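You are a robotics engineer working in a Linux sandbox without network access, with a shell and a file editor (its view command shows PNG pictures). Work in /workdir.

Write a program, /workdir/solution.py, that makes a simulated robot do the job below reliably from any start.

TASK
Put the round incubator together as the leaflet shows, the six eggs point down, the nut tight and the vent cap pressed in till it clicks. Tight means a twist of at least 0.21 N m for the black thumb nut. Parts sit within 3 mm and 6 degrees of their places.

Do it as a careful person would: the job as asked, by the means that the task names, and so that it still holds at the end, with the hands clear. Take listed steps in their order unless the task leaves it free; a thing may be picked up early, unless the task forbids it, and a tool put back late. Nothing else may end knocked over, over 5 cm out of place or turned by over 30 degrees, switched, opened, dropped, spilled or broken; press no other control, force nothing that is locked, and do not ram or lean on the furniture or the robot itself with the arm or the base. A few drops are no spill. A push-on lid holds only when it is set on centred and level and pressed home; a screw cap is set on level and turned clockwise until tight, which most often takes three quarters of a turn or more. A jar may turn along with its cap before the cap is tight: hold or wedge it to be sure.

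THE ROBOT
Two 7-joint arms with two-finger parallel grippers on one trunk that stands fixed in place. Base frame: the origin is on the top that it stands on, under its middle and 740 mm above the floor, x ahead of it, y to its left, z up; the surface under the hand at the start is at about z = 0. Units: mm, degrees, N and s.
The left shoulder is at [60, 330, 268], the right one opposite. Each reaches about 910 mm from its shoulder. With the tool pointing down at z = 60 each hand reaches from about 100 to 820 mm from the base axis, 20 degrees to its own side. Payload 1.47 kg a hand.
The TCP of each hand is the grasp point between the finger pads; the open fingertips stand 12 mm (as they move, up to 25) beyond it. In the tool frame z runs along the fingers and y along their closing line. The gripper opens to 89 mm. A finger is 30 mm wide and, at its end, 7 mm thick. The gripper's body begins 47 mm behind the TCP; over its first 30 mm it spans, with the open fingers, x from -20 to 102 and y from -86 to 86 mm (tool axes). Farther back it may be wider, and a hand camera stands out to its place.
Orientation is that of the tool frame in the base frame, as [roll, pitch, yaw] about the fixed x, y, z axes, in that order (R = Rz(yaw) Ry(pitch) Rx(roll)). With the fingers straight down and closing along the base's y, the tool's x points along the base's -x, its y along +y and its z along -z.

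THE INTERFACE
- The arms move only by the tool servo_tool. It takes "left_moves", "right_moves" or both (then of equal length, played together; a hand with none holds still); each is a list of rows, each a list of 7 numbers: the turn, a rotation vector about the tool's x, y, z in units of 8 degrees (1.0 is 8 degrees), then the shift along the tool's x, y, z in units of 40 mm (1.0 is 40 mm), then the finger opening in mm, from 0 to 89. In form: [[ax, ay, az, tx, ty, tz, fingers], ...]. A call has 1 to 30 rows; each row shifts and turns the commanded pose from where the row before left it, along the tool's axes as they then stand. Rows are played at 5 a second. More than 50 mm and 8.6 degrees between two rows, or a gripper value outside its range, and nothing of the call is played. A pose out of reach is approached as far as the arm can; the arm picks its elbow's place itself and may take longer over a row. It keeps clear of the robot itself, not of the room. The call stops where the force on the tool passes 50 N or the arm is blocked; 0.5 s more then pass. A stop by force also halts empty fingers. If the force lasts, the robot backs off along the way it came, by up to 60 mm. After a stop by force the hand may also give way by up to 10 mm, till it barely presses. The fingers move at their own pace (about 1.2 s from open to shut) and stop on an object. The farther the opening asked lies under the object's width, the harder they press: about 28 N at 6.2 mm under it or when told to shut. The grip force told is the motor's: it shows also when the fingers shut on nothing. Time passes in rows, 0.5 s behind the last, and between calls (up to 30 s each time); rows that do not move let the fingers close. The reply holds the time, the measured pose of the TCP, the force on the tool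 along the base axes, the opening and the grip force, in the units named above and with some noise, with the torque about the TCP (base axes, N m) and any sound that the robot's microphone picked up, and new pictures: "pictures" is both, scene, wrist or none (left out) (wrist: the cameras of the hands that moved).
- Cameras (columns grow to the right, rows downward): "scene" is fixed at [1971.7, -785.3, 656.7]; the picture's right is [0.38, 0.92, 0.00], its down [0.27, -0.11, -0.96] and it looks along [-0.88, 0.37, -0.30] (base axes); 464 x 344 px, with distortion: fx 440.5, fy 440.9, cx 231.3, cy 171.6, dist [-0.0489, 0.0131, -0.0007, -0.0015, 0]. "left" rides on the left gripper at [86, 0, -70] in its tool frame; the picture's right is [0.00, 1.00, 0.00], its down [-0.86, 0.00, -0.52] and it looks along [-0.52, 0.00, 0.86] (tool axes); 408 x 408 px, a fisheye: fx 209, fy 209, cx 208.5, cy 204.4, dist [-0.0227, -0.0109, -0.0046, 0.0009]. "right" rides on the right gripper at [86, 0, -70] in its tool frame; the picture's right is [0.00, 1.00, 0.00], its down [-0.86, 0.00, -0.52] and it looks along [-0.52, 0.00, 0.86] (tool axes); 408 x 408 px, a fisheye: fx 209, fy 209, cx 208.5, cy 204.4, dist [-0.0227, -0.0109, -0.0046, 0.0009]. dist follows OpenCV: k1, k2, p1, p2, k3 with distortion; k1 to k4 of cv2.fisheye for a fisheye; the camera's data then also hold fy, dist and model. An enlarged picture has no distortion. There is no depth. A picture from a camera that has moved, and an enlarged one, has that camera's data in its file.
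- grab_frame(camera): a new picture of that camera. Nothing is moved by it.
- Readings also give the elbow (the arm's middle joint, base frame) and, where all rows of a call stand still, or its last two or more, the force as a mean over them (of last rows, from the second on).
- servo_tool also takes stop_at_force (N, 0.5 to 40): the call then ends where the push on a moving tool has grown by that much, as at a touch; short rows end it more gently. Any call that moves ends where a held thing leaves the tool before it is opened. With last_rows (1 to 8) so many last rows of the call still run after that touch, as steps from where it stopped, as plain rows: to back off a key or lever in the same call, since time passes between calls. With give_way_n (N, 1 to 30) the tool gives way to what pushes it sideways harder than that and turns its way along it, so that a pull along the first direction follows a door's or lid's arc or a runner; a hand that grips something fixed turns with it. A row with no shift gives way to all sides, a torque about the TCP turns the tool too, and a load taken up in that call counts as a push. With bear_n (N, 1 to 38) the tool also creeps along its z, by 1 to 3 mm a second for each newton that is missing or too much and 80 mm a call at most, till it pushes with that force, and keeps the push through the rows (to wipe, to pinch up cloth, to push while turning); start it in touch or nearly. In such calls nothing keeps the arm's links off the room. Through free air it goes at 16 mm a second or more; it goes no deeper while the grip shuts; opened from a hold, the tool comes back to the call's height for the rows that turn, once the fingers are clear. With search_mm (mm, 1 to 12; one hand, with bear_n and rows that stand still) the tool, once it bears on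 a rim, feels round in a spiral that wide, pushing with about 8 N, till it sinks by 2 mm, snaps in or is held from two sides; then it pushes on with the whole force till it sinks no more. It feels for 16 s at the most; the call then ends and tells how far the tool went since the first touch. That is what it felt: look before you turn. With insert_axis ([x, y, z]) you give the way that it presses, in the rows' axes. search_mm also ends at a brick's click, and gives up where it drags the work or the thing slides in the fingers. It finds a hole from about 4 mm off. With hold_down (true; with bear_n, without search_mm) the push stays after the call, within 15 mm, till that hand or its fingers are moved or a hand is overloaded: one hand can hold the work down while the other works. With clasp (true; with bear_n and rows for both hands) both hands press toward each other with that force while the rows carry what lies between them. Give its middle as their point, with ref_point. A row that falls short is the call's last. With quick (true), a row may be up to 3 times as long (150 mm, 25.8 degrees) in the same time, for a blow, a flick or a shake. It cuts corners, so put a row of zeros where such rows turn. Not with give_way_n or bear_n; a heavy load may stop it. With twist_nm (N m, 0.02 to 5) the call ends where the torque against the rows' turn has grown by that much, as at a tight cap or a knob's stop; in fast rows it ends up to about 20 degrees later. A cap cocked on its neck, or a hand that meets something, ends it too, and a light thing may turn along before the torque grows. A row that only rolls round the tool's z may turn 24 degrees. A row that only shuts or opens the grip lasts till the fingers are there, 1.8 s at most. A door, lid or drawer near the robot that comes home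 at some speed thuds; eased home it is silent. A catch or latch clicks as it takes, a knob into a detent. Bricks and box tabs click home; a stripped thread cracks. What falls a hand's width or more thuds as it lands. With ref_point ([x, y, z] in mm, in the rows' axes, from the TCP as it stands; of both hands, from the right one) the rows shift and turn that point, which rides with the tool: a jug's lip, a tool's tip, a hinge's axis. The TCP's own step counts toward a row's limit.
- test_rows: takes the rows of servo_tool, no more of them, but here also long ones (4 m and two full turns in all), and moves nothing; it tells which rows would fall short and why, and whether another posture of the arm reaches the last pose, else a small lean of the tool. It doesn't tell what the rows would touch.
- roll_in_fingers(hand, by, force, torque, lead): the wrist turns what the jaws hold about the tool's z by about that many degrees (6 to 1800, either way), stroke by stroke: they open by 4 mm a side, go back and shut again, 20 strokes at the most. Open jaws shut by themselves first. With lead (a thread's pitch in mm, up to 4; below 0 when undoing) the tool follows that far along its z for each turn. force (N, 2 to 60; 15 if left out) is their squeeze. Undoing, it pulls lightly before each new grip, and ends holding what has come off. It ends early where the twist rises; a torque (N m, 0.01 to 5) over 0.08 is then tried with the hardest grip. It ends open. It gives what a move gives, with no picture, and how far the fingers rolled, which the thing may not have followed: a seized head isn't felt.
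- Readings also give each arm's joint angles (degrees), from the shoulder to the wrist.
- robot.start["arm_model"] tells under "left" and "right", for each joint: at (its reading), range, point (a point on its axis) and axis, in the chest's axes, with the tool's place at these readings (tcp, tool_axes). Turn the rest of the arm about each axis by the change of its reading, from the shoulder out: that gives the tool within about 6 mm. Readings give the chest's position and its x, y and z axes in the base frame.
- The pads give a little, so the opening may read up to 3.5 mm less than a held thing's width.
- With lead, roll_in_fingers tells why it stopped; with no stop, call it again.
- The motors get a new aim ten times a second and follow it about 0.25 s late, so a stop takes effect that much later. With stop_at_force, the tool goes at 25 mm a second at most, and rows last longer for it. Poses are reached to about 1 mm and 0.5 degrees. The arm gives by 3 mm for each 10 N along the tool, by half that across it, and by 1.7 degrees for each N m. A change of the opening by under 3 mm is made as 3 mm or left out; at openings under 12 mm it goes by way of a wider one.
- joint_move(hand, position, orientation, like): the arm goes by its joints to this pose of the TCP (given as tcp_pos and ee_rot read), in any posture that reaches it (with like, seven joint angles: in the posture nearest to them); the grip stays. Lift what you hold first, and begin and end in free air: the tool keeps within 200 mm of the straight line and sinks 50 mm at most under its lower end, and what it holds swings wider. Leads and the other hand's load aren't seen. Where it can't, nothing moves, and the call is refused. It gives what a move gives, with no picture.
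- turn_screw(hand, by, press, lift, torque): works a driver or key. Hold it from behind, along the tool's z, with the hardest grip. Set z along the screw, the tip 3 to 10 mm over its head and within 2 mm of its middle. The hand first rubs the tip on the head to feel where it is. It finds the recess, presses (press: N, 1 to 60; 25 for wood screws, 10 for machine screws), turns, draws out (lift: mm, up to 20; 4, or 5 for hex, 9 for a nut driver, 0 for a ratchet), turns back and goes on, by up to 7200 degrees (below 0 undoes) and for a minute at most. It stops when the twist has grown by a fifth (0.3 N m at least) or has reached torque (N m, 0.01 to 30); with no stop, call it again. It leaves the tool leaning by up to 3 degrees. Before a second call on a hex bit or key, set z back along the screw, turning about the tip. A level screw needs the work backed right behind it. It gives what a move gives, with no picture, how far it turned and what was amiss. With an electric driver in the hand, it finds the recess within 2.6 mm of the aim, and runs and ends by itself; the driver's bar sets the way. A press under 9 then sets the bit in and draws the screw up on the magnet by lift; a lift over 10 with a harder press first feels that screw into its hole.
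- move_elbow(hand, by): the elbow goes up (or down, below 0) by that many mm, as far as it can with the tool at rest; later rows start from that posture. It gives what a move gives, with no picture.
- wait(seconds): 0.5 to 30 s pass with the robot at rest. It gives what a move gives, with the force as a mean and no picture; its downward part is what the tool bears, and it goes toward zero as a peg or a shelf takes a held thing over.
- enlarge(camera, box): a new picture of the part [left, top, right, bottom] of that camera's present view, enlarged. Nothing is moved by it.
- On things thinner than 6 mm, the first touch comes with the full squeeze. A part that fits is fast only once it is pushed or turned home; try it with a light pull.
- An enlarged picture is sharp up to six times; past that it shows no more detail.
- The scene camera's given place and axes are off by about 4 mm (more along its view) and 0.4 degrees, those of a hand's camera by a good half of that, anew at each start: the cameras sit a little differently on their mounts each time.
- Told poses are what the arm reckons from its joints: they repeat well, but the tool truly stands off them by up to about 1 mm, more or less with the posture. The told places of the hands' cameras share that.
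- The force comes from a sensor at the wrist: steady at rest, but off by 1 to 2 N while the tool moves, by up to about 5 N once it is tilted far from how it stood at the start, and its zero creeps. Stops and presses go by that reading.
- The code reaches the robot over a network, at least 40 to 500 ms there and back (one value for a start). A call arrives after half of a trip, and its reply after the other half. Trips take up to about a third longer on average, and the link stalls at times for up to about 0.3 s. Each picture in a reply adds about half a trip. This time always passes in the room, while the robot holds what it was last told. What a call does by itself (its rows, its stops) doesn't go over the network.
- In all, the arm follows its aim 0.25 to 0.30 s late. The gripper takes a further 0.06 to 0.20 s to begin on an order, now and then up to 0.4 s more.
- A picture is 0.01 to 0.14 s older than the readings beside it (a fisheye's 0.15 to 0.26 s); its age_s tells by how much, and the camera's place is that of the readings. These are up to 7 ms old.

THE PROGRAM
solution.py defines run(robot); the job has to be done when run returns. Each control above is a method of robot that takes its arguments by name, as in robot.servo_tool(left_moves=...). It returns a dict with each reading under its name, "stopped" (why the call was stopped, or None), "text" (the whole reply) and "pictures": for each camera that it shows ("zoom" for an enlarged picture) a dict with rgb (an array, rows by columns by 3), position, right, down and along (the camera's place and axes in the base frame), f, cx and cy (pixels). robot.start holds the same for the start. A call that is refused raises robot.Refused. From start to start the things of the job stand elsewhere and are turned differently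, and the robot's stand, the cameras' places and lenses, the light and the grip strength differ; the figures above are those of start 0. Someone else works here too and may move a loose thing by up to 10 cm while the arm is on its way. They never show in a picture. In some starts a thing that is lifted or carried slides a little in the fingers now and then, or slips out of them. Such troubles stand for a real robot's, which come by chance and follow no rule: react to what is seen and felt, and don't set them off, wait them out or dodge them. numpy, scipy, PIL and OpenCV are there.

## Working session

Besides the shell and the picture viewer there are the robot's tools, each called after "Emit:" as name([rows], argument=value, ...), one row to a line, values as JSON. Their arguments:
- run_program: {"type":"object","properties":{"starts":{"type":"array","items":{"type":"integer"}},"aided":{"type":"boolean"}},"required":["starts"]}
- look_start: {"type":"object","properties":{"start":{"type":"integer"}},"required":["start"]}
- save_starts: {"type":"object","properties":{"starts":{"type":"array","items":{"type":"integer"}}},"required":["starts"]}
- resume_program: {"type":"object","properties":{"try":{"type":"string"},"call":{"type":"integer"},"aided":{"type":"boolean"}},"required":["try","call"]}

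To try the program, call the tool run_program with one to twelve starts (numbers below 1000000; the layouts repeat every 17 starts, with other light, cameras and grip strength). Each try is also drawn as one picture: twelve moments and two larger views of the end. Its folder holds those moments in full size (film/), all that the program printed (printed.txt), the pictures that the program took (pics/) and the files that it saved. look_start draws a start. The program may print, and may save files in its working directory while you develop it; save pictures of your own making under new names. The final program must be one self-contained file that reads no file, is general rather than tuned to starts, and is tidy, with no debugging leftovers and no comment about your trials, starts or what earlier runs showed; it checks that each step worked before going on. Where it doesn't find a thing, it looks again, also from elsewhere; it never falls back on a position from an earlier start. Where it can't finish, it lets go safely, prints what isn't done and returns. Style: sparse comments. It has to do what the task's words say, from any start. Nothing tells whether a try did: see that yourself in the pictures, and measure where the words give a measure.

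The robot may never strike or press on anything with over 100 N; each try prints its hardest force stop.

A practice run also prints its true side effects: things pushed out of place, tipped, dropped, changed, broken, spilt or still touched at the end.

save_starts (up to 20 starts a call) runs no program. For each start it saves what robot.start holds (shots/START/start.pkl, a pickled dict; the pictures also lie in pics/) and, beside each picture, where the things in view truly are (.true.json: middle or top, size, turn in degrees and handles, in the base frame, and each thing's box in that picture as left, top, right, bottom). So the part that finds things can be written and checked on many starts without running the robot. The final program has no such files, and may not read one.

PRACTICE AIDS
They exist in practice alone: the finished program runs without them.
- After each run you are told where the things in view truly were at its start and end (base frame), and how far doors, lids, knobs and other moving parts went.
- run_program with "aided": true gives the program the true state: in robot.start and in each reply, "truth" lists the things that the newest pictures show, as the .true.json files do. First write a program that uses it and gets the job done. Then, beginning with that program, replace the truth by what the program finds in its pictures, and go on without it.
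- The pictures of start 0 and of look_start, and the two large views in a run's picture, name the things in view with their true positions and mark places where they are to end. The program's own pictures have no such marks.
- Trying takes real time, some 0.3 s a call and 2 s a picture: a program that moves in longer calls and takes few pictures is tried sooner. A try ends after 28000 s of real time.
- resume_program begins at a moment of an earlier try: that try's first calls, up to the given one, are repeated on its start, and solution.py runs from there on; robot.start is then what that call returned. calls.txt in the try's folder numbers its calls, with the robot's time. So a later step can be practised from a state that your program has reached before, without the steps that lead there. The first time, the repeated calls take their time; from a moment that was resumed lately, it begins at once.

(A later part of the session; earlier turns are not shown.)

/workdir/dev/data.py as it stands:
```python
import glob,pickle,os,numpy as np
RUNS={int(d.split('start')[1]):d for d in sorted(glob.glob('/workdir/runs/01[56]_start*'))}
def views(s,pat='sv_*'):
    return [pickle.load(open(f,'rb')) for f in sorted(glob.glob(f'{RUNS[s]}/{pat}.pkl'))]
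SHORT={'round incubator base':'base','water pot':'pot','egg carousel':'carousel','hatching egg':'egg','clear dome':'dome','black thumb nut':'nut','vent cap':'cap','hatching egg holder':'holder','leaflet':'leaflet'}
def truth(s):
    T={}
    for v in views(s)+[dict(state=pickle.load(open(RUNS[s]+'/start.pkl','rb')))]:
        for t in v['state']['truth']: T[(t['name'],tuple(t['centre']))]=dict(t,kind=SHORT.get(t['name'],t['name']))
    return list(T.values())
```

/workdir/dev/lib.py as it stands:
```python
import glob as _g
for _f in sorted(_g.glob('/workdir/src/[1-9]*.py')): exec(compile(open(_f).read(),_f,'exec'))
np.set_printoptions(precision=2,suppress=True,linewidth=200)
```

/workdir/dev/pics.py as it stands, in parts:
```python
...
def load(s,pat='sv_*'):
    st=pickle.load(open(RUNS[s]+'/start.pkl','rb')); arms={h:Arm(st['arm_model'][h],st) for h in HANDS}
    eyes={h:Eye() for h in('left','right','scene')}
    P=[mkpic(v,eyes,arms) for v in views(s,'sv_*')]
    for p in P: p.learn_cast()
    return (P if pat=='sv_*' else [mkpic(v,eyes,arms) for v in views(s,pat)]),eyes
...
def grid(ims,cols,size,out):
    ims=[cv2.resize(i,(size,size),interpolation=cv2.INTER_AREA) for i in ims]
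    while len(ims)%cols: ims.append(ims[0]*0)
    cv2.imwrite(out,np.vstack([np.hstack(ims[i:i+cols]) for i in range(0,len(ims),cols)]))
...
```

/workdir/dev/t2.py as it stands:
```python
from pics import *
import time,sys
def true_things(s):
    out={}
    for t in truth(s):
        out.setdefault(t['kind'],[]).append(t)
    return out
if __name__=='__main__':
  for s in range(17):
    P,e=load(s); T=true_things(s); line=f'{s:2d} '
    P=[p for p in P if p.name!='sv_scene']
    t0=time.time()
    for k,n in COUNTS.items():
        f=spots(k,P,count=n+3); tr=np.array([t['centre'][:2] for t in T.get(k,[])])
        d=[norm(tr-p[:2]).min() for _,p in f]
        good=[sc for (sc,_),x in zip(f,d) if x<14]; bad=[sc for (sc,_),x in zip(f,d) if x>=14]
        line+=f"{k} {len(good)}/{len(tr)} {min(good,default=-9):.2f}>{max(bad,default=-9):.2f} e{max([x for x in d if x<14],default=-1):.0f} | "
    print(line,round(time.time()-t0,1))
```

```bash
cd /workdir; cat src/50_finding.py src/60_rig.py; cat dev/dbg.py dev/x.py dev/t17.py
```

```text
# ---------------------------------------------------------------- finding things

class Table:
    """Where the table top reaches, and where it has been seen bare."""
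    STEP = 5

    def __init__(self, pictures):
        self.grid = plane((-300, -1000), (1400, 1000), self.STEP, 0)
        views = sum(p.sample(p.share("table") * p.clear, p.project(self.grid)) > 0.6 for p in pictures)
        bare = cv2.morphologyEx(np.uint8(views >= 2), cv2.MORPH_OPEN, np.ones((7, 7)))
        _, patches, sizes, _ = cv2.connectedComponentsWithStats(bare)
        if len(sizes) < 2:
            raise Trouble("the table is not in sight")
        top = np.zeros_like(bare)
        cv2.fillConvexPoly(top, cv2.convexHull(cv2.findNonZero(np.uint8(patches == 1 + np.argmax(sizes[1:, 4])))), 1)
        self.bare = views >= 1
        self.inside = self.STEP * cv2.distanceTransform(top, cv2.DIST_L2, 5)

    def depth(self, points):
        """How far inside the edge the points lie."""
        cells = np.round((points[..., :2] - self.grid[0, 0, :2]) / self.STEP).astype(int)
        cells = np.clip(cells, 0, np.array(self.inside.shape) - 1)
        return self.inside[cells[..., 0], cells[..., 1]]


def stand_points(spacing):
    """Points on the stand's board and foot, and rows of a point and its tangent along their edges."""
    across = np.linspace(-STAND_HALF_WIDTH, STAND_HALF_WIDTH, round(420 / spacing) + 1)
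    faces, edges = [], []
    for end in STAND[1:]:
        side = np.linspace(STAND[0], end, round(norm(end - STAND[0]) / spacing) + 1)
        along = np.r_[0, end - STAND[0]] / norm(end - STAND[0])
        faces += [(x, *yz) for x in across for yz in side]
        edges += [(x, *yz, *along) for x in across[[0, -1]] for yz in side[1:-1]]
        edges += [(x, *yz, 1, 0, 0) for x in across[1:-1] for yz in side[[0, -1]]]
    return np.array(faces), np.array(edges)


def find_stand(pictures, table):
    """The leaflet's stand: it is pale, has long straight edges, and no ground shows through it."""
    step, rim, brush = 3 * table.STEP, 20, np.ones((5, 5))
    cells = np.array([table.grid[::3, ::3] + (0, 0, z) for z in range(0, 330, step)])
    through = pale = border = 0
    for picture in pictures:
        ground, sheet = (cv2.morphologyEx(np.uint8(picture.share(colour) * picture.clear > 0.5), cv2.MORPH_OPEN, brush)
                         for colour in ("ground", "pale"))
        off_edge = cv2.distanceTransform(1 - (cv2.dilate(ground, brush) & cv2.dilate(sheet, brush)), cv2.DIST_L2, 3)
        pixels, scale = picture.project(cells), picture.scale(cells)
        through = through + (picture.sample(cv2.distanceTransform(ground, cv2.DIST_L2, 3), pixels) > 12 * scale)
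        pale = pale + picture.sample(sheet, pixels)
        border = border + (picture.sample(99 - off_edge, pixels) > 99 - 8 * scale)
    solid = np.float32(np.minimum(pale, 3) / 6 - np.minimum(through, 2))
    border = np.float32(np.minimum(border, 5) / 5 * (through == 0))
    places = cells[0, rim:-rim, rim:-rim]
    beyond = table.depth(places) < 20

    def gathered(volume, points):
        steps = np.clip(np.round(points / step).astype(int), (-rim, -rim, 0), (rim, rim, len(volume) - 1))
        return sum(volume[z, rim + x:, rim + y:][:len(places), :places.shape[1]] for x, y, z in steps) / len(steps)

    faces, edges = stand_points(50)
    guesses = []
    for roll, heading in product((0, 10, -10, 60, 75, 90, 120, -99), range(0, 360, 6)):
        turned = turn(z=heading) @ turn(x=roll)
        turned[2, 3] = -apply(turned, faces)[:, 2].min()
        score = gathered(solid, apply(turned, faces)) + gathered(border, apply(turned, edges[:, :3])) - 9 * beyond
        place = places[np.unravel_index(np.argmax(score), score.shape)]
        guesses.append((score.max() - abs(roll) / 1000, Thing("stand", shift(*place) @ turned)))

    def refined(guess):
        score, stand = guess
        fit(stand, pictures, freedoms(15, 15, 3, 3, 2, 4), (20, 14, 10, 7), "ground")
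        met = fit(stand, pictures, freedoms(5, 5, 2, 2, 2, 2), (6, 5), "ground")
        return met + 0.3 * score - tilt_of(stand.pose) / 2000

    score, stand = max(sorted(guesses, key=lambda guess: -guess[0])[:6], key=refined)
    return stand if score > 0.45 else None


def find_holder(pictures, table, others):
    """The egg holder: a pale plate with six wells."""
    pale = sum(p.sample(p.share("pale") * p.clear, p.project(table.grid + (0, 0, 10))) for p in pictures)
    covered = np.float32(np.minimum(pale, 3) / 3 * (table.inside > 0) - table.bare)
    for other in others:
        covered[norm(table.grid - other.pose[:3, 3]) < other.kind.radius] = 0
    best = (0.3, None)
    for heading in range(0, 180, 5):
        local = apply(turn(z=-heading), plane((-120, -120), (121, 121), table.STEP, 0))
        plate = np.float32((np.abs(local[..., :2]) < (98, 64)).all(-1))
        score = cv2.filter2D(covered, -1, plate / plate.sum())
        if score.max() > best[0]:
            place = table.grid[np.unravel_index(np.argmax(score), score.shape)]
            best = score.max(), Thing("holder", shift(*place) @ turn(z=heading))
    if best[1]:
        search(best[1], pictures, 12, 3, (-6, -3, 0, 3, 6))
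        fit(best[1], pictures, freedoms(4, 4, yaw=3), (3, 2))
    return best[1]


def spots(name, pictures, table, others, centre=(490, 0, 0), reach=760, count=4):
    """The likeliest places where a kind of thing stands beside the others, as (score, position), best first."""
    kind = KINDS[name]
    step = 2.0 if reach < 200 and kind.radius < 50 else 4.0
    height = {"carousel": 14, "dome": 90}.get(name, kind.middle[2])
    grid = plane(np.subtract(centre, reach), np.add(centre, reach), step, centre[2] + height)
    core = band(17 * (name == "dome") / step, (1 if kind.radius > 23 else 0.8) * kind.radius / step)
    halo = band((kind.radius + 6) / step, (kind.radius + 16) / step)
    hits, bare = [], []
    for picture in pictures:
        pixels = picture.project(grid)
        clear = picture.sample(picture.clear, pixels)
        colour, wood = (picture.sample(picture.share(colour), pixels) * clear for colour in (kind.colour, "wood"))
        beside = clear - wood if name == "nut" else colour
        hits.append(cv2.filter2D(colour, -1, core) / np.maximum(cv2.filter2D(clear, -1, core), 0.7)
                    - cv2.filter2D(beside, -1, halo) / np.maximum(cv2.filter2D(clear, -1, halo), 0.3) / 2)
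        bare.append(cv2.filter2D(wood, -1, core))
    best = min(3, (len(pictures) + 1) // 2)
    score = np.sort(hits, 0)[-best:].mean(0) - np.sort(bare, 0)[-best:].mean(0) - 9 * (table.depth(grid) == 0)
    for other in others:
        if other.name != "holder" or name != "egg":
            for x, y, _, radius, *_ in solids_of(other):
                score[np.hypot(grid[..., 0] - x, grid[..., 1] - y) < radius + kind.radius - 12] = -9
    found = []
    for _ in range(count):
        cell = np.unravel_index(np.argmax(score), score.shape)
        found.append((float(score[cell]), np.r_[grid[cell][:2], centre[2]]))
        score[norm(grid - grid[cell]) < 1.6 * kind.radius] = -9
    return found


def best_views(thing, pictures, count=5):
    def worth(picture):
        pixels = picture.project(thing.middle + thing.kind.radius * SPHERE)
        return picture.sample(picture.clear, pixels).mean() ** 2 * picture.scale(thing.middle)
    return sorted(pictures, key=worth)[-count:]


def match(thing, pictures, reach=9, turned=False):
    """Fits a thing that is about where it is thought to be, at its known height; gives the share of its edges that are met."""
    pictures, kind, level = best_views(thing, pictures), thing.kind, thing.pose[2, 3]
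    if turned and kind.turns:
        search(thing, pictures, 40, 4, colour=kind.colour)
        search(thing, pictures, reach, 3, np.arange(-180 / kind.turns, 180 / kind.turns, 3))
    yaw = 3 * bool(kind.turns)
    search(thing, pictures, reach, 3, colour=kind.colour)
    fit(thing, pictures, freedoms(4, 4, yaw=yaw), (5, 3), kind.colour)
    search(thing, pictures, 6.5, np.clip(2 / pictures[-1].scale(thing.middle), 0.8, 3))
    met = fit(thing, pictures, freedoms(4, 4, 0.6, yaw=yaw))
    thing.pose = upward(thing.pose, level - thing.pose[2, 3])
    if turned and thing.name == "base":
        def panel(base):
            points = apply(base, [(110, y, 40) for y in (-20, 0, 20)])
            return sum(p.sample(p.share("teal"), p.project(points)).sum() for p in pictures)
        thing.pose = max((thing.pose @ turn(z=angle) for angle in (0, 120, 240)), key=panel)
    return met


def best_of(thing, starts, judge):
    """Gives a thing the best pose that is reached from one of the starts, without spinning it about its axis."""
    trials = [Thing(thing.name, start) for start in starts]
    met, best = max(((judge(trial), trial.pose) for trial in trials), key=lambda pair: pair[0])
    thing.pose = best if thing.kind.turns else best @ turn(z=bearing((inverse(best) @ thing.pose)[:, 0]))
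    return met


def match_on_table(thing, pictures):
    """Finds out whether a thing stands or lies, and where exactly."""
    kind, (x, y, _), pictures = thing.kind, thing.middle, best_views(thing, pictures)
    side = turn(y=84 if thing.name == "egg" else 90) @ shift(*-kind.middle)
    lying = [shift(x, y, kind.radius) @ turn(z=angle) @ side for angle in range(0, 360, 45)]

    def judge(trial):
        met = match(trial, pictures)
        if tilt_of(trial.pose) < 45:
            return met
        turning = freedoms(2, 2, 0.6, yaw=20, pivot=trial.middle - trial.pose[:3, 3])
        met = fit(trial, pictures, turning, (4, 3, 2, 1.5, 1, 0.7))
        trial.pose = upward(trial.pose, kind.radius - trial.middle[2])
        return met - 0.06

    upright = Thing(thing.name, shift(x, y) @ turn(z=bearing(thing.pose[:, 0])))
    sure = kind.radius > 23 or (match(copy(upright), pictures) > 0.8 and not pictures[-1].wide)
    return best_of(thing, [upright.pose] + ([] if sure else lying), judge)


def match_in_well(thing, pictures):
    """Finds out where an egg stands in the holder, and how it leans."""
    pictures = best_views(thing, pictures)

    def judge(trial):
        match(trial, pictures)
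        return fit(trial, pictures, freedoms(2, 2, 0.5, 7, 7, pivot=trial.kind.middle), (3, 2.5, 2, 1.5, 1, 0.7, 0.7))

    return best_of(thing, [shift(*thing.middle[:2], 4)], judge)


def match_any_way(thing, pictures):
    """Finds out from several sides how a thing lies whose middle is about known."""
    kind, pictures = thing.kind, best_views(thing, pictures)
    tilts = (45, 90, 135) if kind.radius < 23 else (10,)

    def judge(trial):
        if kind.turns:
            search(trial, pictures, 12, 4, np.arange(0, 360 / kind.turns, 5), trial.pose)
        fit(trial, pictures, tumbling(trial, 4, 10), (7, 5, 3), kind.colour)
        return fit(trial, pictures, tumbling(trial, 3, 8), (3, 2.5, 2, 1.5, 1, 0.7)) - tilt_of(trial.pose) / 3000

    return best_of(thing, [shift(*thing.middle) @ turn(z=heading) @ turn(y=tilt) @ shift(*-kind.middle)
                           for tilt, heading in [(0, 0), *product(tilts, range(0, 360, 45))]], judge)


# ---------------------------------------------------------------- the controls

class Rig:
    """The robot's controls in terms of poses and pictures."""

    def __init__(self, robot):
        self.robot, self.readings = robot, robot.start
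        self.arms = {hand: Arm(robot.start["arm_model"][hand], robot.start) for hand in HANDS}
        self.eyes = {camera: Eye() for camera in (*HANDS, "scene")}
        self.lenses = {hand: Lens(robot.start["pictures"][hand], self.eyes[hand], self.tool(hand)) for hand in HANDS}
        self.opening = dict.fromkeys(HANDS, 89.0)

    def call(self, control, **arguments):
        try:
            reply = getattr(self.robot, control)(**arguments)
        except self.robot.Refused as refusal:
            raise Trouble(f"{control} was refused: {refusal}") from refusal
        self.readings = {**self.readings, **reply}
        return reply

    def read(self, hand, name):
        return np.array(self.readings[f"{hand}_{name}"], float)

    def tool(self, hand):
        rotation = Rotation.from_euler("xyz", self.read(hand, "ee_rot"), degrees=True)
        return pose(rotation.as_matrix(), self.read(hand, "tcp_pos"))

    def joints(self, hand):
        return self.read(hand, "joint angles")

    def width(self, hand):
        return float(self.read(hand, "gripper_width"))

    def gripping(self, hand):
        return self.read(hand, "grip_force") > 4 and self.width(hand) > 15

    def rows(self, hand, path):
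        steps = [inverse(a) @ b for a, b in zip([self.tool(hand), *path], path)]
        return [[*(rotation_vector(step) / 8).tolist(), *(step[:3, 3] / 40).tolist(), float(self.opening[hand])]
                for step in steps]

    def move(self, hand, *waypoints, stride=45.0, twirl=8.0, **options):
        """Goes straight from waypoint to waypoint; gives the last reply."""
        rows = self.rows(hand, spaced([self.tool(hand), *waypoints], stride, twirl))
        rows.append([0.0] * 6 + rows[-1][6:])
        for first in range(0, len(rows), 30):
            reply = self.call("servo_tool", **{f"{hand}_moves": rows[first:first + 30]}, **options)
            if reply["stopped"] or "out of reach" in reply["text"]:
                break
        return reply

    def go(self, hand, *waypoints, within=3.0, **options):
        """Moves through free air, and makes sure that the tool has arrived."""
        end = waypoints[-1]
        for _ in range(3):
            stopped = self.move(hand, *waypoints, **options)["stopped"]
            miss = norm(self.tool(hand)[:3, 3] - end[:3, 3]) + norm(rotation_vector(inverse(end) @ self.tool(hand)))
            if stopped or miss > 25:
                raise Trouble(f"the {hand} hand did not get through: {stopped or 'out of reach'}")
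            if miss < within:
                return
            waypoints = [end]
        if miss > within + 3:
            raise Trouble(f"the {hand} hand falls short")

    def creep(self, hand, step, twist=0.0):
        """Shifts the commanded pose a little along the base axes and turns it about the tool's z; gives the reply."""
        row = [0.0, 0.0, twist / 24, *(self.tool(hand)[:3, :3].T @ step / 120).tolist(), float(self.opening[hand])]
        return self.call("servo_tool", **{f"{hand}_moves": [row] * 3})

    def can_follow(self, hand, path):
        path = path[::-1][::len(path) // 30 + 1][::-1]
        return f"{hand} hand would fall short" not in self.call("test_rows", **{f"{hand}_moves": self.rows(hand, path)})

    def swing(self, hand, target, like):
        """Goes by the joints, high over the table."""
        orientation = Rotation.from_matrix(target[:3, :3]).as_euler("xyz", degrees=True)
        reply = self.call("joint_move", hand=hand, position=target[:3, 3].tolist(), orientation=orientation.tolist(),
                          like=like.tolist())
        if reply["stopped"]:
            raise Trouble(f"the {hand} arm was stopped: {reply['stopped']}")

    def grip(self, hand, opening):
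        self.opening[hand] = opening
        self.call("servo_tool", **{f"{hand}_moves": [[0.0] * 6 + [float(opening)]]})
        return self.width(hand)

    def body(self, hand):
        """Balls that fill an arm and its gripper."""
        return np.vstack([self.arms[hand].link_balls(self.joints(hand)),
                          placed(gripper_balls(self.width(hand)), self.tool(hand))])

    def frame(self, hand):
        """A hand camera's whole view, without the robot."""
        picture = Picture(self.call("grab_frame", camera=hand)["pictures"][hand], self.eyes[hand], self.tool(hand))
        picture.hide_solids(MAST)
        for side, arm in self.arms.items():
            picture.hide_gripper(self.tool(side), self.width(side))
            picture.hide_balls(arm.link_balls(self.joints(side))[7 * (side == hand):])
            picture.hide_solids(arm.column)
        picture.learn_cast()
        return picture

    def zoom(self, hand, centre, radius):
        """An enlarged view of a ball of space, without the fingers."""
        lens = self.lenses[hand]
        centre = apply(lens.tool @ inverse(self.tool(hand)), centre)
        size = np.array(lens.data["rgb"].shape[1::-1])
        half = np.clip(lens.data["f"] * np.arctan(radius * lens.scale(centre) / lens.data["f"]), 34, 125)
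        middle = np.clip(lens.project(centre), half, size - half)
        box = np.r_[middle - half, middle + half].round().astype(int).tolist()
        data = self.call("enlarge", camera=hand, box=box)["pictures"]["zoom"]
        picture = Picture(data, self.eyes[hand], self.tool(hand))
        picture.hide_gripper(self.tool(hand), self.width(hand))
        return picture


# ---- practice-only logging
import pickle as _pk, time as _time, traceback as _tb
np.set_printoptions(precision=2, suppress=True, linewidth=220, legacy='1.25')
_LOG = open('log.txt', 'w'); _S = dict(n=0, truth={}, t=0, pic=0)
def _log(*a): print(f"{_S['t']:6.1f} #{_S['n']}", *a, file=_LOG, flush=True)
def _ps(m): return f"{m[:3,3].round(1)} tilt {tilt_of(m):.1f} yaw {bearing(m[:,0]):.1f}"
def _wrap(cls, name, after):
    old = getattr(cls, name)
    def new(self, *a, **k):
        try: r = old(self, *a, **k)
        except Trouble as e:
            if not hasattr(e, 'logged'): _log('!!', name, e)
            e.logged = 1; raise
        after(self, r, *a, **k); return r
    setattr(cls, name, new)
def _call(self, r, control, **k):
    _S['n'] += 1; _S['t'] = r.get('t', _S['t'])
    if r.get('stopped') or r.get('heard'): _log('   ', control, {x: y for x, y in k.items() if 'moves' not in x}, 'stopped:', str(r.get('stopped')).split('; the commanded')[0].replace('the force on the tool changed by as much as was asked', 'touch'), 'heard:', r.get('heard'))
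    if 'fall short' in r.get('text', ''): _log('    test', r['text'][:200])
    for cam, p in (r.get('pictures') or {}).items():
        _S['pic'] += 1
        d = dict(p, hand=k.get('camera'), name=f"{_S['n']:04d}", state={x: y for x, y in self.readings.items() if x not in ('pictures', 'text', 'arm_model')})
        _pk.dump(d, open(f"p{_S['n']:04d}.pkl", 'wb'))
    for t in r.get('truth') or ():
        seen = _S['truth'].setdefault(t['name'], [])
        key = (np.array(t['centre']), t['tilt'])
        if not any(norm(key[0] - c) < 2.5 and abs(key[1] - a) < 2 for c, a in seen):
            if _S['pic'] > 12: _log('      truth', t['name'], t['centre'], 'tilt', t['tilt'], 'yaw', t['yaw'])
            seen.append(key)
_wrap(Rig, 'call', _call)
_fit = fit
def fit(thing, pictures, *a, **k):
    m = _fit(thing, pictures, *a, **k); _S['met'] = m; _S.setdefault('mets', []).append(m); return m
_examine = Bench.examine
def _ex(s, thing, pictures):
    before = thing.pose; m = _examine(s, thing, pictures)
    if len(pictures) < 4: _log('  examine', thing.name, round(m, 2), _ps(thing.pose), 'moved', (thing.pose - before)[:3, 3])
    return m
Bench.examine = _ex
_any = match_any_way
def match_any_way(thing, pictures):
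    before = thing.middle; m = _any(thing, pictures); _log('  any_way', thing.name, round(m, 2), 'from', before, 'middle', thing.middle, _ps(thing.pose)); return m
_wrap(Bench, 'book', lambda s, r, t: _log('  book', t.name, t.seat is not None))
_wrap(Bench, 'find_base', lambda s, r, *a: _log('  find_base', r, _ps(s.base.pose)))
_wrap(Bench, 'find_on_table', lambda s, r, t, *a: _log('  find_on_table', t.name, r, _ps(t.pose)))
def _fob(s, t, pictures):
    _pk.dump(dict(name=t.name, pose=t.pose, things=[(x.name, x.pose, x.seat) for x in s.things]), open(f"b{_S['n']:04d}.pkl", 'wb'))
    r = _fob0(s, t, pictures); _log('  find_on_base', t.name, r, _ps(t.pose)); return r
_fob0 = Bench.find_on_base; Bench.find_on_base = _fob
_wrap(Bench, 'take_stock', lambda s, r, *a: _log('stock', [(t.name, t.pose[:2, 3].round().tolist(), round(tilt_of(t.pose))) for t in s.things], s.stand and _ps(s.stand.pose)))
_wrap(Bench, 'plan', lambda s, p, *a: _log('!! no plan', [(t.name, t.middle) for t in a[0]]) if not p else _log('PLAN', p.thing.name, p.hand, _ps(p.thing.pose), 'lean', round(float(lean_of(p.thing.pose @ p.grasp))), 'heading', round(heading_of(p.thing.pose @ p.grasp)), '->', _ps(p.goal), 'final' if p.final else 'relay'))
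_wrap(Job, 'calibrate', lambda s, r, h: _log('calibrate', h, np.array(_S['mets'][-3:]), s.rig.eyes[h].mount, _ps(s.bench.base.pose)))
_wrap(Job, 'take', lambda s, r, p: _log('  take', r, s.rig.width(p.hand), s.rig.read(p.hand, 'grip_force')))
_me = Job.measure
def _measure(s, hand, thing, *a, **k):
    _S['mets'] = []
    try: r = _me(s, hand, thing, *a, **k)
    except Trouble: _log('  measure FAILED', thing.name, np.array(_S['mets'])); raise
    _log('  measure', thing.name, np.array(_S['mets']), _ps(r), 'moved', (r - thing.pose)[:3, 3]); return r
Job.measure = _measure
_hold = Job.check_hold
def _check_hold(s):
    hand, thing = s.load; before = s.held; _S['mets'] = []
    try: _hold(s)
    finally: _log('  hold', np.array(_S['mets']), np.r_[apply(s.held, thing.kind.middle) - apply(before, thing.kind.middle), rotation_vector(s.held @ inverse(before))], 'width', s.rig.width(hand))
Job.check_hold = _check_hold
_wrap(Job, 'lower', lambda s, r, g, *a: _log('  lower', (s.rig.tool(s.load[0]) @ s.held - g)[:3, 3], s.rig.read(s.load[0], 'wrist_force')))
#_wrap(Job, 'feel_in', lambda s, r, g, *a: _log('  feel_in', (s.rig.tool(s.load[0]) @ s.held - g)[:3, 3], s.rig.read(s.load[0], 'wrist_force')))
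_wrap(Job, 'tighten', lambda s, r, *a: _log('  tighten', r))
_wrap(Job, 'press_home', lambda s, r, *a: _log('  pressed'))
_wrap(Job, 'find_again', lambda s, r, h, t: _log('  find_again', t.name, _ps(t.pose)))
_wrap(Job, 'mount', lambda *a: 0)
_wrap(Job, 'recover', lambda *a: 0)
_wrap(Bench, 'plan_onward', lambda s, p, *a: _log('  ONWARD', _ps(p.goal), 'final' if p.final else 'relay'))
_cu = Job.close_up
def _close_up(s, hand, thing, *a):
    p = _cu(s, hand, thing, *a)
    _pk.dump(dict(name=thing.name, pose=thing.pose, why='/'.join(f.name for f in _tb.extract_stack()[-6:-1] if f.name[0] != '_' and f.name != 'new'), things=[(t.name, t.pose, t.seat) for t in s.bench.things], mount=s.rig.eyes[hand].mount), open(f"c{_S['n']:04d}.pkl", 'wb'))
    return p
Job.close_up = _close_up
_run = run
def run(robot):
    _pk.dump(dict(robot.start), open('start.pkl', 'wb'))
    t0 = _time.time()
    try: _run(robot)
    except Exception: _log(_tb.format_exc()); print(_tb.format_exc()[-300:])
    _log('END real', round(_time.time() - t0))
_wrap(Bench, 'refine', lambda s, r, *a: _log('refined', [(t.name, t.pose[:2, 3].round().tolist(), round(tilt_of(t.pose))) for t in s.things], s.stand and _ps(s.stand.pose)))

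import pickle as _pk, re
np.set_printoptions(precision=1, suppress=True, linewidth=220, legacy='1.25')
def resumed(robot, run):
    st=_pk.load(open(f'/workdir/runs/{run}/start.pkl','rb'))
    robot.start={**st,**robot.start,'pictures':st['pictures']}
    rig=Rig(robot); rig.lenses={h:Lens(st['pictures'][h],rig.eyes[h],pose(Rotation.from_euler('xyz',st[h+'_ee_rot'],degrees=True).as_matrix(),st[h+'_tcp_pos'])) for h in HANDS}
    return rig
from t8 import *
for s in map(int,sys.argv[1:]):
    b=bench_of(s); b.things=[t for t in b.things if t.middle[0]<890]; t0=time.time()
    G=b.stand_places(b.stand.pose); print(s,len(G),[(g-b.stand.pose)[:2,3].round().tolist() for g in G[:12]],time.time()-t0)
    p=plan_stand_move(b,G); print(p and (p.hand,p.grasp.round(2),(p.goal-b.stand.pose)[:2,3],strain(b.rig.arms[p.hand],np.array(p.path))),time.time()-t0)
    home=b.stand.pose; b.stand.pose=p.goal; 
    line=''
    for t in b.things:
        if t.middle[0]>600: q=b.plan([t]); line+=f"{t.name} {q and (q.hand,q.final)} "
    print(line)
    b.things=[t for t in b.things if t.name in('base','holder')]
    G=b.stand_places(home); p=plan_stand_move(b,G); print(p and (p.hand,p.grasp[:3,3].round(2),(p.goal-home)[:2,3]))
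```

Emit:
look_start(start=1)

```text
t: 0.0
left_tcp_pos: [374.0, 272.8, 343.0]
left_ee_rot: [180.0, -0.1, -179.8]
left_wrist_force: [0.0, 0.0, 0.0]
left_ft_torque: [0.0, 0.0, 0.0]
left_gripper_width: 88.9
left_grip_force: 0.0
left_joint angles: [50.6, -36.5, -28.2, 125.8, -16.3, 87.5, -151.8]
left_elbow: [-8.0, 452.0, 531.1]
right_tcp_pos: [462.6, -8.2, 342.8]
right_ee_rot: [-180.0, 0.0, -180.0]
right_wrist_force: [0.0, 0.0, 0.0]
right_ft_torque: [0.0, 0.0, 0.0]
right_gripper_width: 88.9
right_grip_force: 0.0
right_joint angles: [28.5, 7.6, 11.1, 89.0, -1.5, 83.5, -140.4]
right_elbow: [134.0, -278.1, 552.0]
chest position: [0.1, 0.1, 268.0]
chest axes: [[1.0, 0.0004, 0.0], [-0.0004, 1.0, 0.0], [0.0, 0.0, 1.0]]
pictures: runs/045_start1/pics/000_scene.png, runs/045_start1/pics/000_right.png, runs/045_start1/pics/000_left.png
```

Emit:
look_start(start=6)

```text
t: 0.0
left_tcp_pos: [385.0, 257.8, 309.8]
left_ee_rot: [-180.0, 0.0, -179.9]
left_wrist_force: [0.0, 0.0, 0.0]
left_ft_torque: [0.0, 0.0, 0.0]
left_gripper_width: 88.9
left_grip_force: 0.0
left_joint angles: [47.5, -32.9, -26.7, 129.9, -14.3, 80.4, -152.9]
left_elbow: [-4.0, 433.9, 539.8]
right_tcp_pos: [387.9, -56.6, 356.3]
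right_ee_rot: [180.0, 0.0, -180.0]
right_wrist_force: [0.0, 0.0, 0.0]
right_ft_torque: [0.0, 0.0, 0.0]
right_gripper_width: 88.9
right_grip_force: 0.0
right_joint angles: [33.8, -9.9, 5.4, 106.5, 0.9, 83.3, -141.0]
right_elbow: [57.9, -325.1, 565.9]
chest position: [-0.1, -0.2, 267.9]
chest axes: [[1.0, 0.0004, 0.0], [-0.0004, 1.0, 0.0], [0.0, 0.0, 1.0]]
pictures: runs/046_start6/pics/000_scene.png, runs/046_start6/pics/000_right.png, runs/046_start6/pics/000_left.png
```

```bash
cd /workdir; cat dev/t8.py; cat src/45_fitting.py | head -150; ls shots; ls runs | tail -40
```

```text
from pics import *
import time,sys
from t2 import true_things
class FakeRig:
    def __init__(s,st): s.arms={h:Arm(st['arm_model'][h],st) for h in HANDS}
def bench_of(s):
    P,e=load(s); T=true_things(s); st=pickle.load(open(RUNS[s]+'/start.pkl','rb'))
    P=[p for p in P if p.name!='sv_scene' and p.name[-1] not in '01']
    b=Bench(FakeRig(st)); b.table=Table(P); b.stand=find_stand(P,b.table)
    for k,L in T.items():
        for t in L:
            if k=='leaflet': continue
            c=np.array(t['centre'],float)
            if k=='base': p=shift(*(c[:2]-polar(8,t['yaw']-90)[:2]))@turn(z=t['yaw']-90)
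            elif t['tilt']>5: p=shift(*c)@turn(z={1:135,12:60}.get(s,0))@turn(y=t['tilt'])@shift(z=-27.5)
            else: p=shift(*c[:2],max(0,t['foot_top_z'][0]))@turn(z=t['yaw'])
            b.things.append(Thing(k,p))
    return b
if __name__=='__main__':
  for s in map(int,sys.argv[1:]):
    b=bench_of(s); line=f'{s}: '; t0=time.time()
    for k in SEATS:
        n=0
        while (loose:=[t for t in b.named(k) if t.seat is None]) and n<12:
            n+=1; t1=time.time()
            p=b.plan(loose)
            if not p:
                line+=f'[FAIL {k} {[t.pose[:2,3].round() for t in loose]} {time.time()-t1:.0f}s] '
                for t in loose: b.things.remove(t)
                break
            t=p.thing; tool=t.pose@p.grasp
            line+=f"{k[:3]}{p.hand[0].upper()}{np.sign(tool[2,0])*lean_of(tool):.0f}{'' if p.final else '>'+str(p.goal[:2,3].round())}{'(%ds)'%(time.time()-t1) if time.time()-t1>2 else ''} "
            t.pose=p.goal
            if p.final: t.seat=inverse(b.base.pose)@p.goal
    print(line,round(time.time()-t0))


# ---------------------------------------------------------------- fitting shapes to edges

def polygon(radius, z):
    """The corners of a round part's section."""
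    return polar(radius, np.linspace(0, 360, 32 if radius > 50 else 24, endpoint=False), z)


def rim_marks(radius, z, x, y):
    corners = polygon(radius, z) + (x, y, 0)
    sides, count = np.roll(corners, -1, 0) - corners, 1 + int(radius / 20)
    return np.vstack([np.c_[corners + sides * (i + 0.5) / count, sides] for i in range(count)])


def silhouette(kind, camera, count):
    """Points around a body as it is seen from the camera's place, with their tangents."""
    body = np.vstack([polygon(*section) for section in kind.outline])
    along, *across = np.linalg.svd([kind.middle - camera])[2]
    flat = (body - camera) @ np.transpose(across) / ((body - camera) @ along)[:, None]
    corners = cv2.convexHull((1000 * flat).astype(np.float32), returnPoints=False).ravel()
    corners = np.r_[corners, corners[0]]
    way = np.r_[0, np.cumsum(norm(np.diff(flat[corners], axis=0)))]
    points, ahead, behind = (
        np.transpose([np.interp((np.arange(count) + lead) / count * way[-1] % way[-1], way, axis)
                      for axis in body[corners].T]) for lead in (0, 0.3, -0.3))
    rays = (points - camera) / norm(points - camera)[:, None]
    return np.c_[points, ahead - behind - rays * ((ahead - behind) * rays).sum(1, keepdims=True)]


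def marks_of(thing, picture):
    """The edges that a thing should show in a picture: rows of a point and its tangent, in the thing's frame."""
    if thing.name == "stand":
        return stand_points(15)[1]
    kind, camera = thing.kind, apply(inverse(thing.pose), picture.told[:3, 3])
    marks = [silhouette(kind, camera, 64 if kind.radius < 50 else 120)] if kind.outline else []
    marks = np.vstack(marks + [rim_marks(*rim) for rim in kind.rims if camera[2] > rim[1]] + [np.empty((0, 6))])
    rays = (camera - marks[:, :3]) / norm(camera - marks[:, :3])[:, None]
    along = marks[:, None, :3] + rays[:, None] * np.cumsum(np.linspace(2.5, 7, 22))[:, None]
    seen = np.ones(len(marks), bool)
    if thing.name == "cap":
        seen &= solid_distances(np.array(kind.solids), marks[:, :3]).min(1) < 0.7
    if kind.turns:
        seen &= solid_distances(np.array(kind.solids), along).min((1, 2)) > -1
    if len(picture.blockers):
        seen &= solid_distances(picture.blockers, apply(thing.pose, along)).min((1, 2)) > 0.5
    return marks[seen] if seen.any() else marks[:1]


def drawn(marks, poses, lens):
    """Where marks fall in a picture, and their normals there."""
    pixels = lens.project(apply(poses, marks[:, :3]))
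    tangents = lens.project(apply(poses, marks[:, :3] + 0.01 * marks[:, 3:])) - pixels
    return pixels, tangents[..., ::-1] * (1, -1) / np.maximum(norm(tangents), 1e-9)[..., None]


def around(start, reach, step, turns=(0,), axes=np.eye(4)):
    """Poses shifted about in the plane of the first two axes, and turned about the third."""
    span = step * np.arange(-(reach // step), reach // step + 1)
    shifts = np.array(list(product(span, span))) @ axes[:3, :2].T
    poses = np.repeat([nudged(start, np.r_[0, 0, 0, angle * axes[:3, 2]]) for angle in turns], len(shifts), 0)
    poses[:, :3, 3] += np.tile(shifts, (len(turns), 1))
    return poses


def search(thing, pictures, reach, step, turns=(0,), axes=np.eye(4), colour=None):
    """Gives a thing the pose around its present one that lies best on the pictures' edges."""
    poses, score = around(thing.pose, reach, step, turns, axes), 0
    for picture in pictures:
        spread = 1 + 2 * int(step * picture.scale(thing.middle) / 2)
        strength = picture.edge_strength(*drawn(marks_of(thing, picture), poses, picture), colour, spread)
        score = score + (strength / (strength + 10)).mean(1)
    thing.pose = poses[np.argmax(score)]


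def nearest_edges(picture, pixels, normals, reach, colour):
    """How far along each normal the edge lies, and whether there is one."""
    offsets = np.arange(-np.ceil(reach) - 1, np.ceil(reach) + 1.1, 0.5)
    along = pixels[:, None] + normals[:, None] * offsets[:, None]
    profile = cv2.GaussianBlur(picture.edge_strength(along, normals[:, None], colour), (5, 1), 1.2)
    before, here, after = profile[:, :-2], profile[:, 1:-1], profile[:, 2:]
    peaks = here * (here >= before) * (here > after) * np.exp(-(offsets[1:-1] / reach) ** 2)
    best = np.arange(len(pixels)), np.argmax(peaks, 1)
    fine = 0.25 * (before - after)[best] / np.minimum((before - 2 * here + after)[best], -1e-6)
    clear = picture.sample(picture.clear, along).min(1) > 0.5
    return offsets[1:-1][best[1]] + fine, clear & (peaks[best] > 0) & (here[best] > 3), clear


def freedoms(x=0.0, y=0.0, z=0.0, roll=0.0, pitch=0.0, yaw=0.0, axes=np.eye(4), pivot=(0, 0, 0)):
    """The ways in which a pose may change, each as large as is usual; the pivot is given from its origin."""
    sizes = np.diag([x, y, z, roll, pitch, yaw])
    changes = sizes[sizes.any(1)] @ np.kron(np.eye(2), axes[:3, :3].T)
    changes[:, :3] += np.cross(pivot, np.radians(changes[:, 3:]))
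    return changes


def tumbling(thing, shifted, tilted):
    """The freedoms of a thing that may lie any way."""
    return freedoms(shifted, shifted, shifted, tilted, tilted, 3 * bool(thing.kind.turns), thing.pose,
                    thing.middle - thing.pose[:3, 3])


def fit(thing, pictures, freedom, reaches=(2.5, 1.5, 1.0, 0.7), colour=None, calibrate=False):
    """Moves a thing, and with calibrate the camera on its mount, onto the edges; gives the share that it meets."""
    mounting = freedoms(2.5, 2.5, 2.5, 0.3, 0.3, 0.3)
    start, count = thing.pose, len(freedom)
    values = np.zeros(count + 6 * calibrate)
    if calibrate:
        values[count:] = pictures[0].eye.mount / np.diag(mounting)

    def misses(values):
        moved = nudged(start, values[:count] @ freedom)
        mount = values[count:] @ mounting if calibrate else None
        return np.concatenate([((picture.project(apply(moved, points), mount) - edges) * normals).sum(1)
                               for picture, points, edges, normals in matches])

    for reach in reaches:
        matches, widths, expected = [], [], 0
        for picture in pictures:
            marks = marks_of(thing, picture)
            pixels, normals = drawn(marks, thing.pose, picture)
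            width = max(1.5, reach * picture.scale(thing.pose[:3, 3]))
            offsets, found, clear = nearest_edges(picture, pixels, normals, width, colour)
            if found.any():
                matches.append((picture, marks[found, :3], (pixels + normals * offsets[:, None])[found], normals[found]))
                widths += [width] * found.sum()
            expected += clear.sum()
        if len(widths) < 12:
            return 0.0
        widths, miss = np.array(widths), misses(values)
        slopes = np.transpose([(misses(values + 0.01 * unit) - miss) / 0.01 for unit in np.eye(len(values))])
        change = np.zeros(len(values))
        for _ in range(8):
            weights = 0.3 / (0.15 + (0.3 * widths) ** 2 * (0.3 + ((miss + slopes @ change) / (0.3 * widths)) ** 2))
            change = -np.linalg.solve(slopes.T * weights @ slopes + np.eye(len(values)), slopes.T * weights @ miss + values)
        values = values + change
        thing.pose = nudged(start, values[:count] @ freedom)
        if calibrate:
            pictures[0].eye.mount = values[count:] @ mounting
    return float(np.exp(-(misses(values) / (0.6 * widths)) ** 2).sum() / max(expected, 30))
0
1
10
11
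12
13
14
15
16
18
2
21
23
26
28
29
3
33
35
4
40
45
5
52
57
6
7
8
9
025_start0
026_start0
027_start7
028_start7
029_start0
029_start2
029_start7
029_start9
030_start7
031_start10
031_start11
031_start12
031_start13
031_start14
031_start15
031_start16
031_start3
031_start4
031_start8
032_start3
033_start13
034_start13
035_start8
036_start8
037_start8
038_start8
039_start16
040_start8
041_start12
041_start14
041_start15
041_start16
041_start3
041_start5
041_start8
042_start15
043_start3
044_start8
045_start1
046_start6
```

View /workdir/runs/045_start1/pics/000_scene.png

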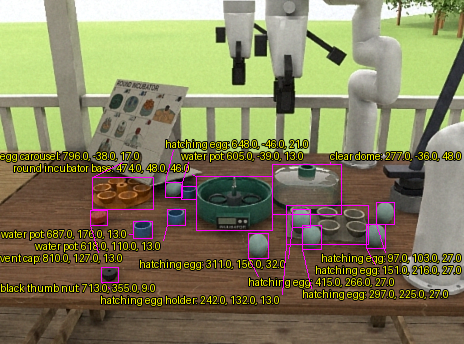

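View /workdir/runs/046_start6/pics/000_scene.png

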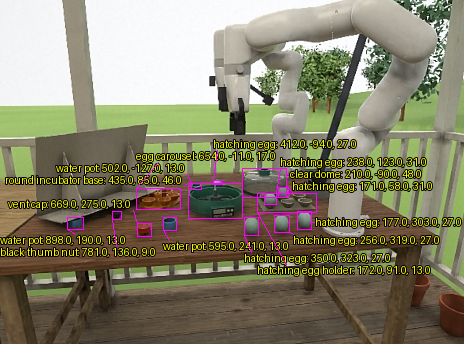

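```bash
cd /workdir; cat dev/pics.py; ls runs | grep -E "start(1|6)$"; python - <<'E'
import json,glob
for s in (1,6):
    seen=set()
    for f in glob.glob(f'shots/{s}/**/*.true.json',recursive=True):
        d=json.load(open(f))
        for t in (d if isinstance(d,list) else d.get('things',d)):
            k=(t['name'],tuple(t['centre']))
            if k not in seen:
                seen.add(k); print(s,t['name'],t['centre'],t.get('tilt'),t.get('yaw'),t.get('size'))
E
```

```text
from lib import *
from data import *
def tool_of(st,h): return pose(Rotation.from_euler('xyz',st[h+'_ee_rot'],degrees=True).as_matrix(),st[h+'_tcp_pos'])
def mkpic(v,eyes,arms):
    st=v['state']; h=v['hand']
    p=Picture(v,eyes[h],np.eye(4) if h=='scene' else tool_of(st,h)); p.name=v['name']
    for g in HANDS:
        p.hide_gripper(tool_of(st,g),st[g+'_gripper_width'])
        p.hide_balls(arms[g].link_balls(np.array(st[g+'_joint angles']))[0 if g!=h else 5:])
        for x,y,_,r,b,t,_ in arms[g].column: p.hide(np.vstack([polar(r,np.arange(0,360,30),z)+(x,y,0) for z in(b,t)]))
    for x,y,_,r,b,t,_ in MAST: p.hide(np.vstack([polar(r,np.arange(0,360,30),z)+(x,y,0) for z in(b,t)]))
    return p
def load(s,pat='sv_*'):
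    st=pickle.load(open(RUNS[s]+'/start.pkl','rb')); arms={h:Arm(st['arm_model'][h],st) for h in HANDS}
    eyes={h:Eye() for h in('left','right','scene')}
    P=[mkpic(v,eyes,arms) for v in views(s,'sv_*')]
    for p in P: p.learn_cast()
    return (P if pat=='sv_*' else [mkpic(v,eyes,arms) for v in views(s,pat)]),eyes
COL=dict(wood=(30,70,120),pale=(220,220,220),black=(255,0,255),blue=(255,80,0),teal=(120,140,0),orange=(0,150,255),red=(0,0,255),egg=(255,255,0))
def labels(p):
    im=np.full(p.image.shape,90,np.uint8)
    for k,c in COL.items(): im[p.share(k)>.5]=c
    im[p.clear==0]=p.image[p.clear==0][:,::-1]*.6
    return im
def grid(ims,cols,size,out):
    ims=[cv2.resize(i,(size,size),interpolation=cv2.INTER_AREA) for i in ims]
    while len(ims)%cols: ims.append(ims[0]*0)
    cv2.imwrite(out,np.vstack([np.hstack(ims[i:i+cols]) for i in range(0,len(ims),cols)]))
def overlay(p,things,k=2):
    im=cv2.resize(p.data['rgb'][...,::-1],None,fx=k,fy=k,interpolation=cv2.INTER_CUBIC)
    for t in things:
        for u in p.project(apply(t.pose,marks_of(t,p)[:,:3])):
            u=(u+.5)*k-.5
            if abs(u).max()<3000: cv2.circle(im,(int(u[0]*16),int(u[1]*16)),24,(255,0,255),-1,cv2.LINE_AA,4)
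    return im
002_start1
013_start1
013_start6
015_start1
015_start6
045_start1
046_start6
1 round incubator base [474.0, 48.0, 46.0] 0 180.0 [200.0, 216.0, 92.0]
1 water pot [687.0, 176.0, 13.0] 0 -77.0 [42.0, 42.0, 25.0]
1 water pot [605.0, -39.0, 13.0] 0 -179.0 [42.0, 42.0, 25.0]
1 water pot [618.0, 110.0, 13.0] 0 161.0 [42.0, 42.0, 25.0]
1 egg carousel [796.0, -38.0, 17.0] 0 121.0 [170.0, 167.0, 34.0]
1 hatching egg [648.0, -46.0, 21.0] 84 -64.0 [42.0, 42.0, 55.0]
1 hatching egg [97.0, 103.0, 27.0] 0 49.0 [42.0, 42.0, 55.0]
1 hatching egg [151.0, 216.0, 27.0] 0 109.0 [42.0, 42.0, 55.0]
1 hatching egg [311.0, 156.0, 32.0] 16 176.0 [42.0, 42.0, 55.0]
1 hatching egg [415.0, 266.0, 27.0] 0 -23.0 [42.0, 42.0, 55.0]
1 hatching egg [297.0, 225.0, 27.0] 0 -80.0 [42.0, 42.0, 55.0]
1 clear dome [277.0, -36.0, 48.0] 0 -150.0 [189.0, 189.0, 95.0]
1 black thumb nut [713.0, 355.0, 9.0] 0 148.0 [31.0, 31.0, 18.0]
1 vent cap [810.0, 127.0, 13.0] 0 0.0 [40.0, 40.0, 26.0]
1 hatching egg holder [242.0, 132.0, 13.0] 0 174.0 [196.0, 128.0, 26.0]
6 round incubator base [435.0, 85.0, 46.0] 0 -172.0 [200.0, 216.0, 92.0]
6 water pot [595.0, 241.0, 13.0] 0 170.0 [42.0, 42.0, 25.0]
6 water pot [502.0, -127.0, 13.0] 0 63.0 [42.0, 42.0, 25.0]
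6 water pot [898.0, 190.0, 13.0] 0 -161.0 [42.0, 42.0, 25.0]
6 egg carousel [654.0, -11.0, 17.0] 0 179.0 [170.0, 167.0, 34.0]
6 hatching egg [412.0, -94.0, 27.0] 0 115.0 [42.0, 42.0, 55.0]
6 hatching egg [171.0, 58.0, 31.0] 0 179.0 [42.0, 42.0, 55.0]
6 hatching egg [350.0, 323.0, 27.0] 0 -56.0 [42.0, 42.0, 55.0]
6 hatching egg [238.0, 123.0, 31.0] 0 179.0 [42.0, 42.0, 55.0]
6 hatching egg [177.0, 303.0, 27.0] 0 -39.0 [42.0, 42.0, 55.0]
6 hatching egg [256.0, 319.0, 27.0] 0 -48.0 [42.0, 42.0, 55.0]
6 clear dome [210.0, -90.0, 48.0] 0 -180.0 [189.0, 189.0, 95.0]
6 black thumb nut [781.0, 136.0, 9.0] 0 -108.0 [31.0, 31.0, 18.0]
6 vent cap [669.0, 275.0, 13.0] 0 100.0 [40.0, 40.0, 26.0]
6 hatching egg holder [172.0, 91.0, 13.0] 0 179.0 [196.0, 128.0, 26.0]
```

```bash
cd /workdir/dev; cat data.py; python - <<'E'
from pics import *
ims=[]
for s in (1,6):
    V=views(s,'sv_*'); print([v['name'] for v in V])
    ims+=[v['rgb'][...,::-1] for v in V if v['name'][-1] in '45' and v['hand']!='scene'][:4]
grid(ims,4,480,'/tmp/a.png')
E
```

```text
import glob,pickle,os,numpy as np
RUNS={int(d.split('start')[1]):d for d in sorted(glob.glob('/workdir/runs/01[56]_start*'))}
def views(s,pat='sv_*'):
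    return [pickle.load(open(f,'rb')) for f in sorted(glob.glob(f'{RUNS[s]}/{pat}.pkl'))]
SHORT={'round incubator base':'base','water pot':'pot','egg carousel':'carousel','hatching egg':'egg','clear dome':'dome','black thumb nut':'nut','vent cap':'cap','hatching egg holder':'holder','leaflet':'leaflet'}
def truth(s):
    T={}
    for v in views(s)+[dict(state=pickle.load(open(RUNS[s]+'/start.pkl','rb')))]:
        for t in v['state']['truth']: T[(t['name'],tuple(t['centre']))]=dict(t,kind=SHORT.get(t['name'],t['name']))
    return list(T.values())
['sv_left0', 'sv_left1', 'sv_left2', 'sv_left3', 'sv_left4', 'sv_left5', 'sv_left6', 'sv_left7', 'sv_right0', 'sv_right1', 'sv_right2', 'sv_right3', 'sv_right4', 'sv_right5', 'sv_right6', 'sv_right7', 'sv_scene']
['sv_left0', 'sv_left1', 'sv_left2', 'sv_left3', 'sv_left4', 'sv_left5', 'sv_left6', 'sv_left7', 'sv_right0', 'sv_right1', 'sv_right2', 'sv_right3', 'sv_right4', 'sv_right5', 'sv_right6', 'sv_right7', 'sv_scene']
```

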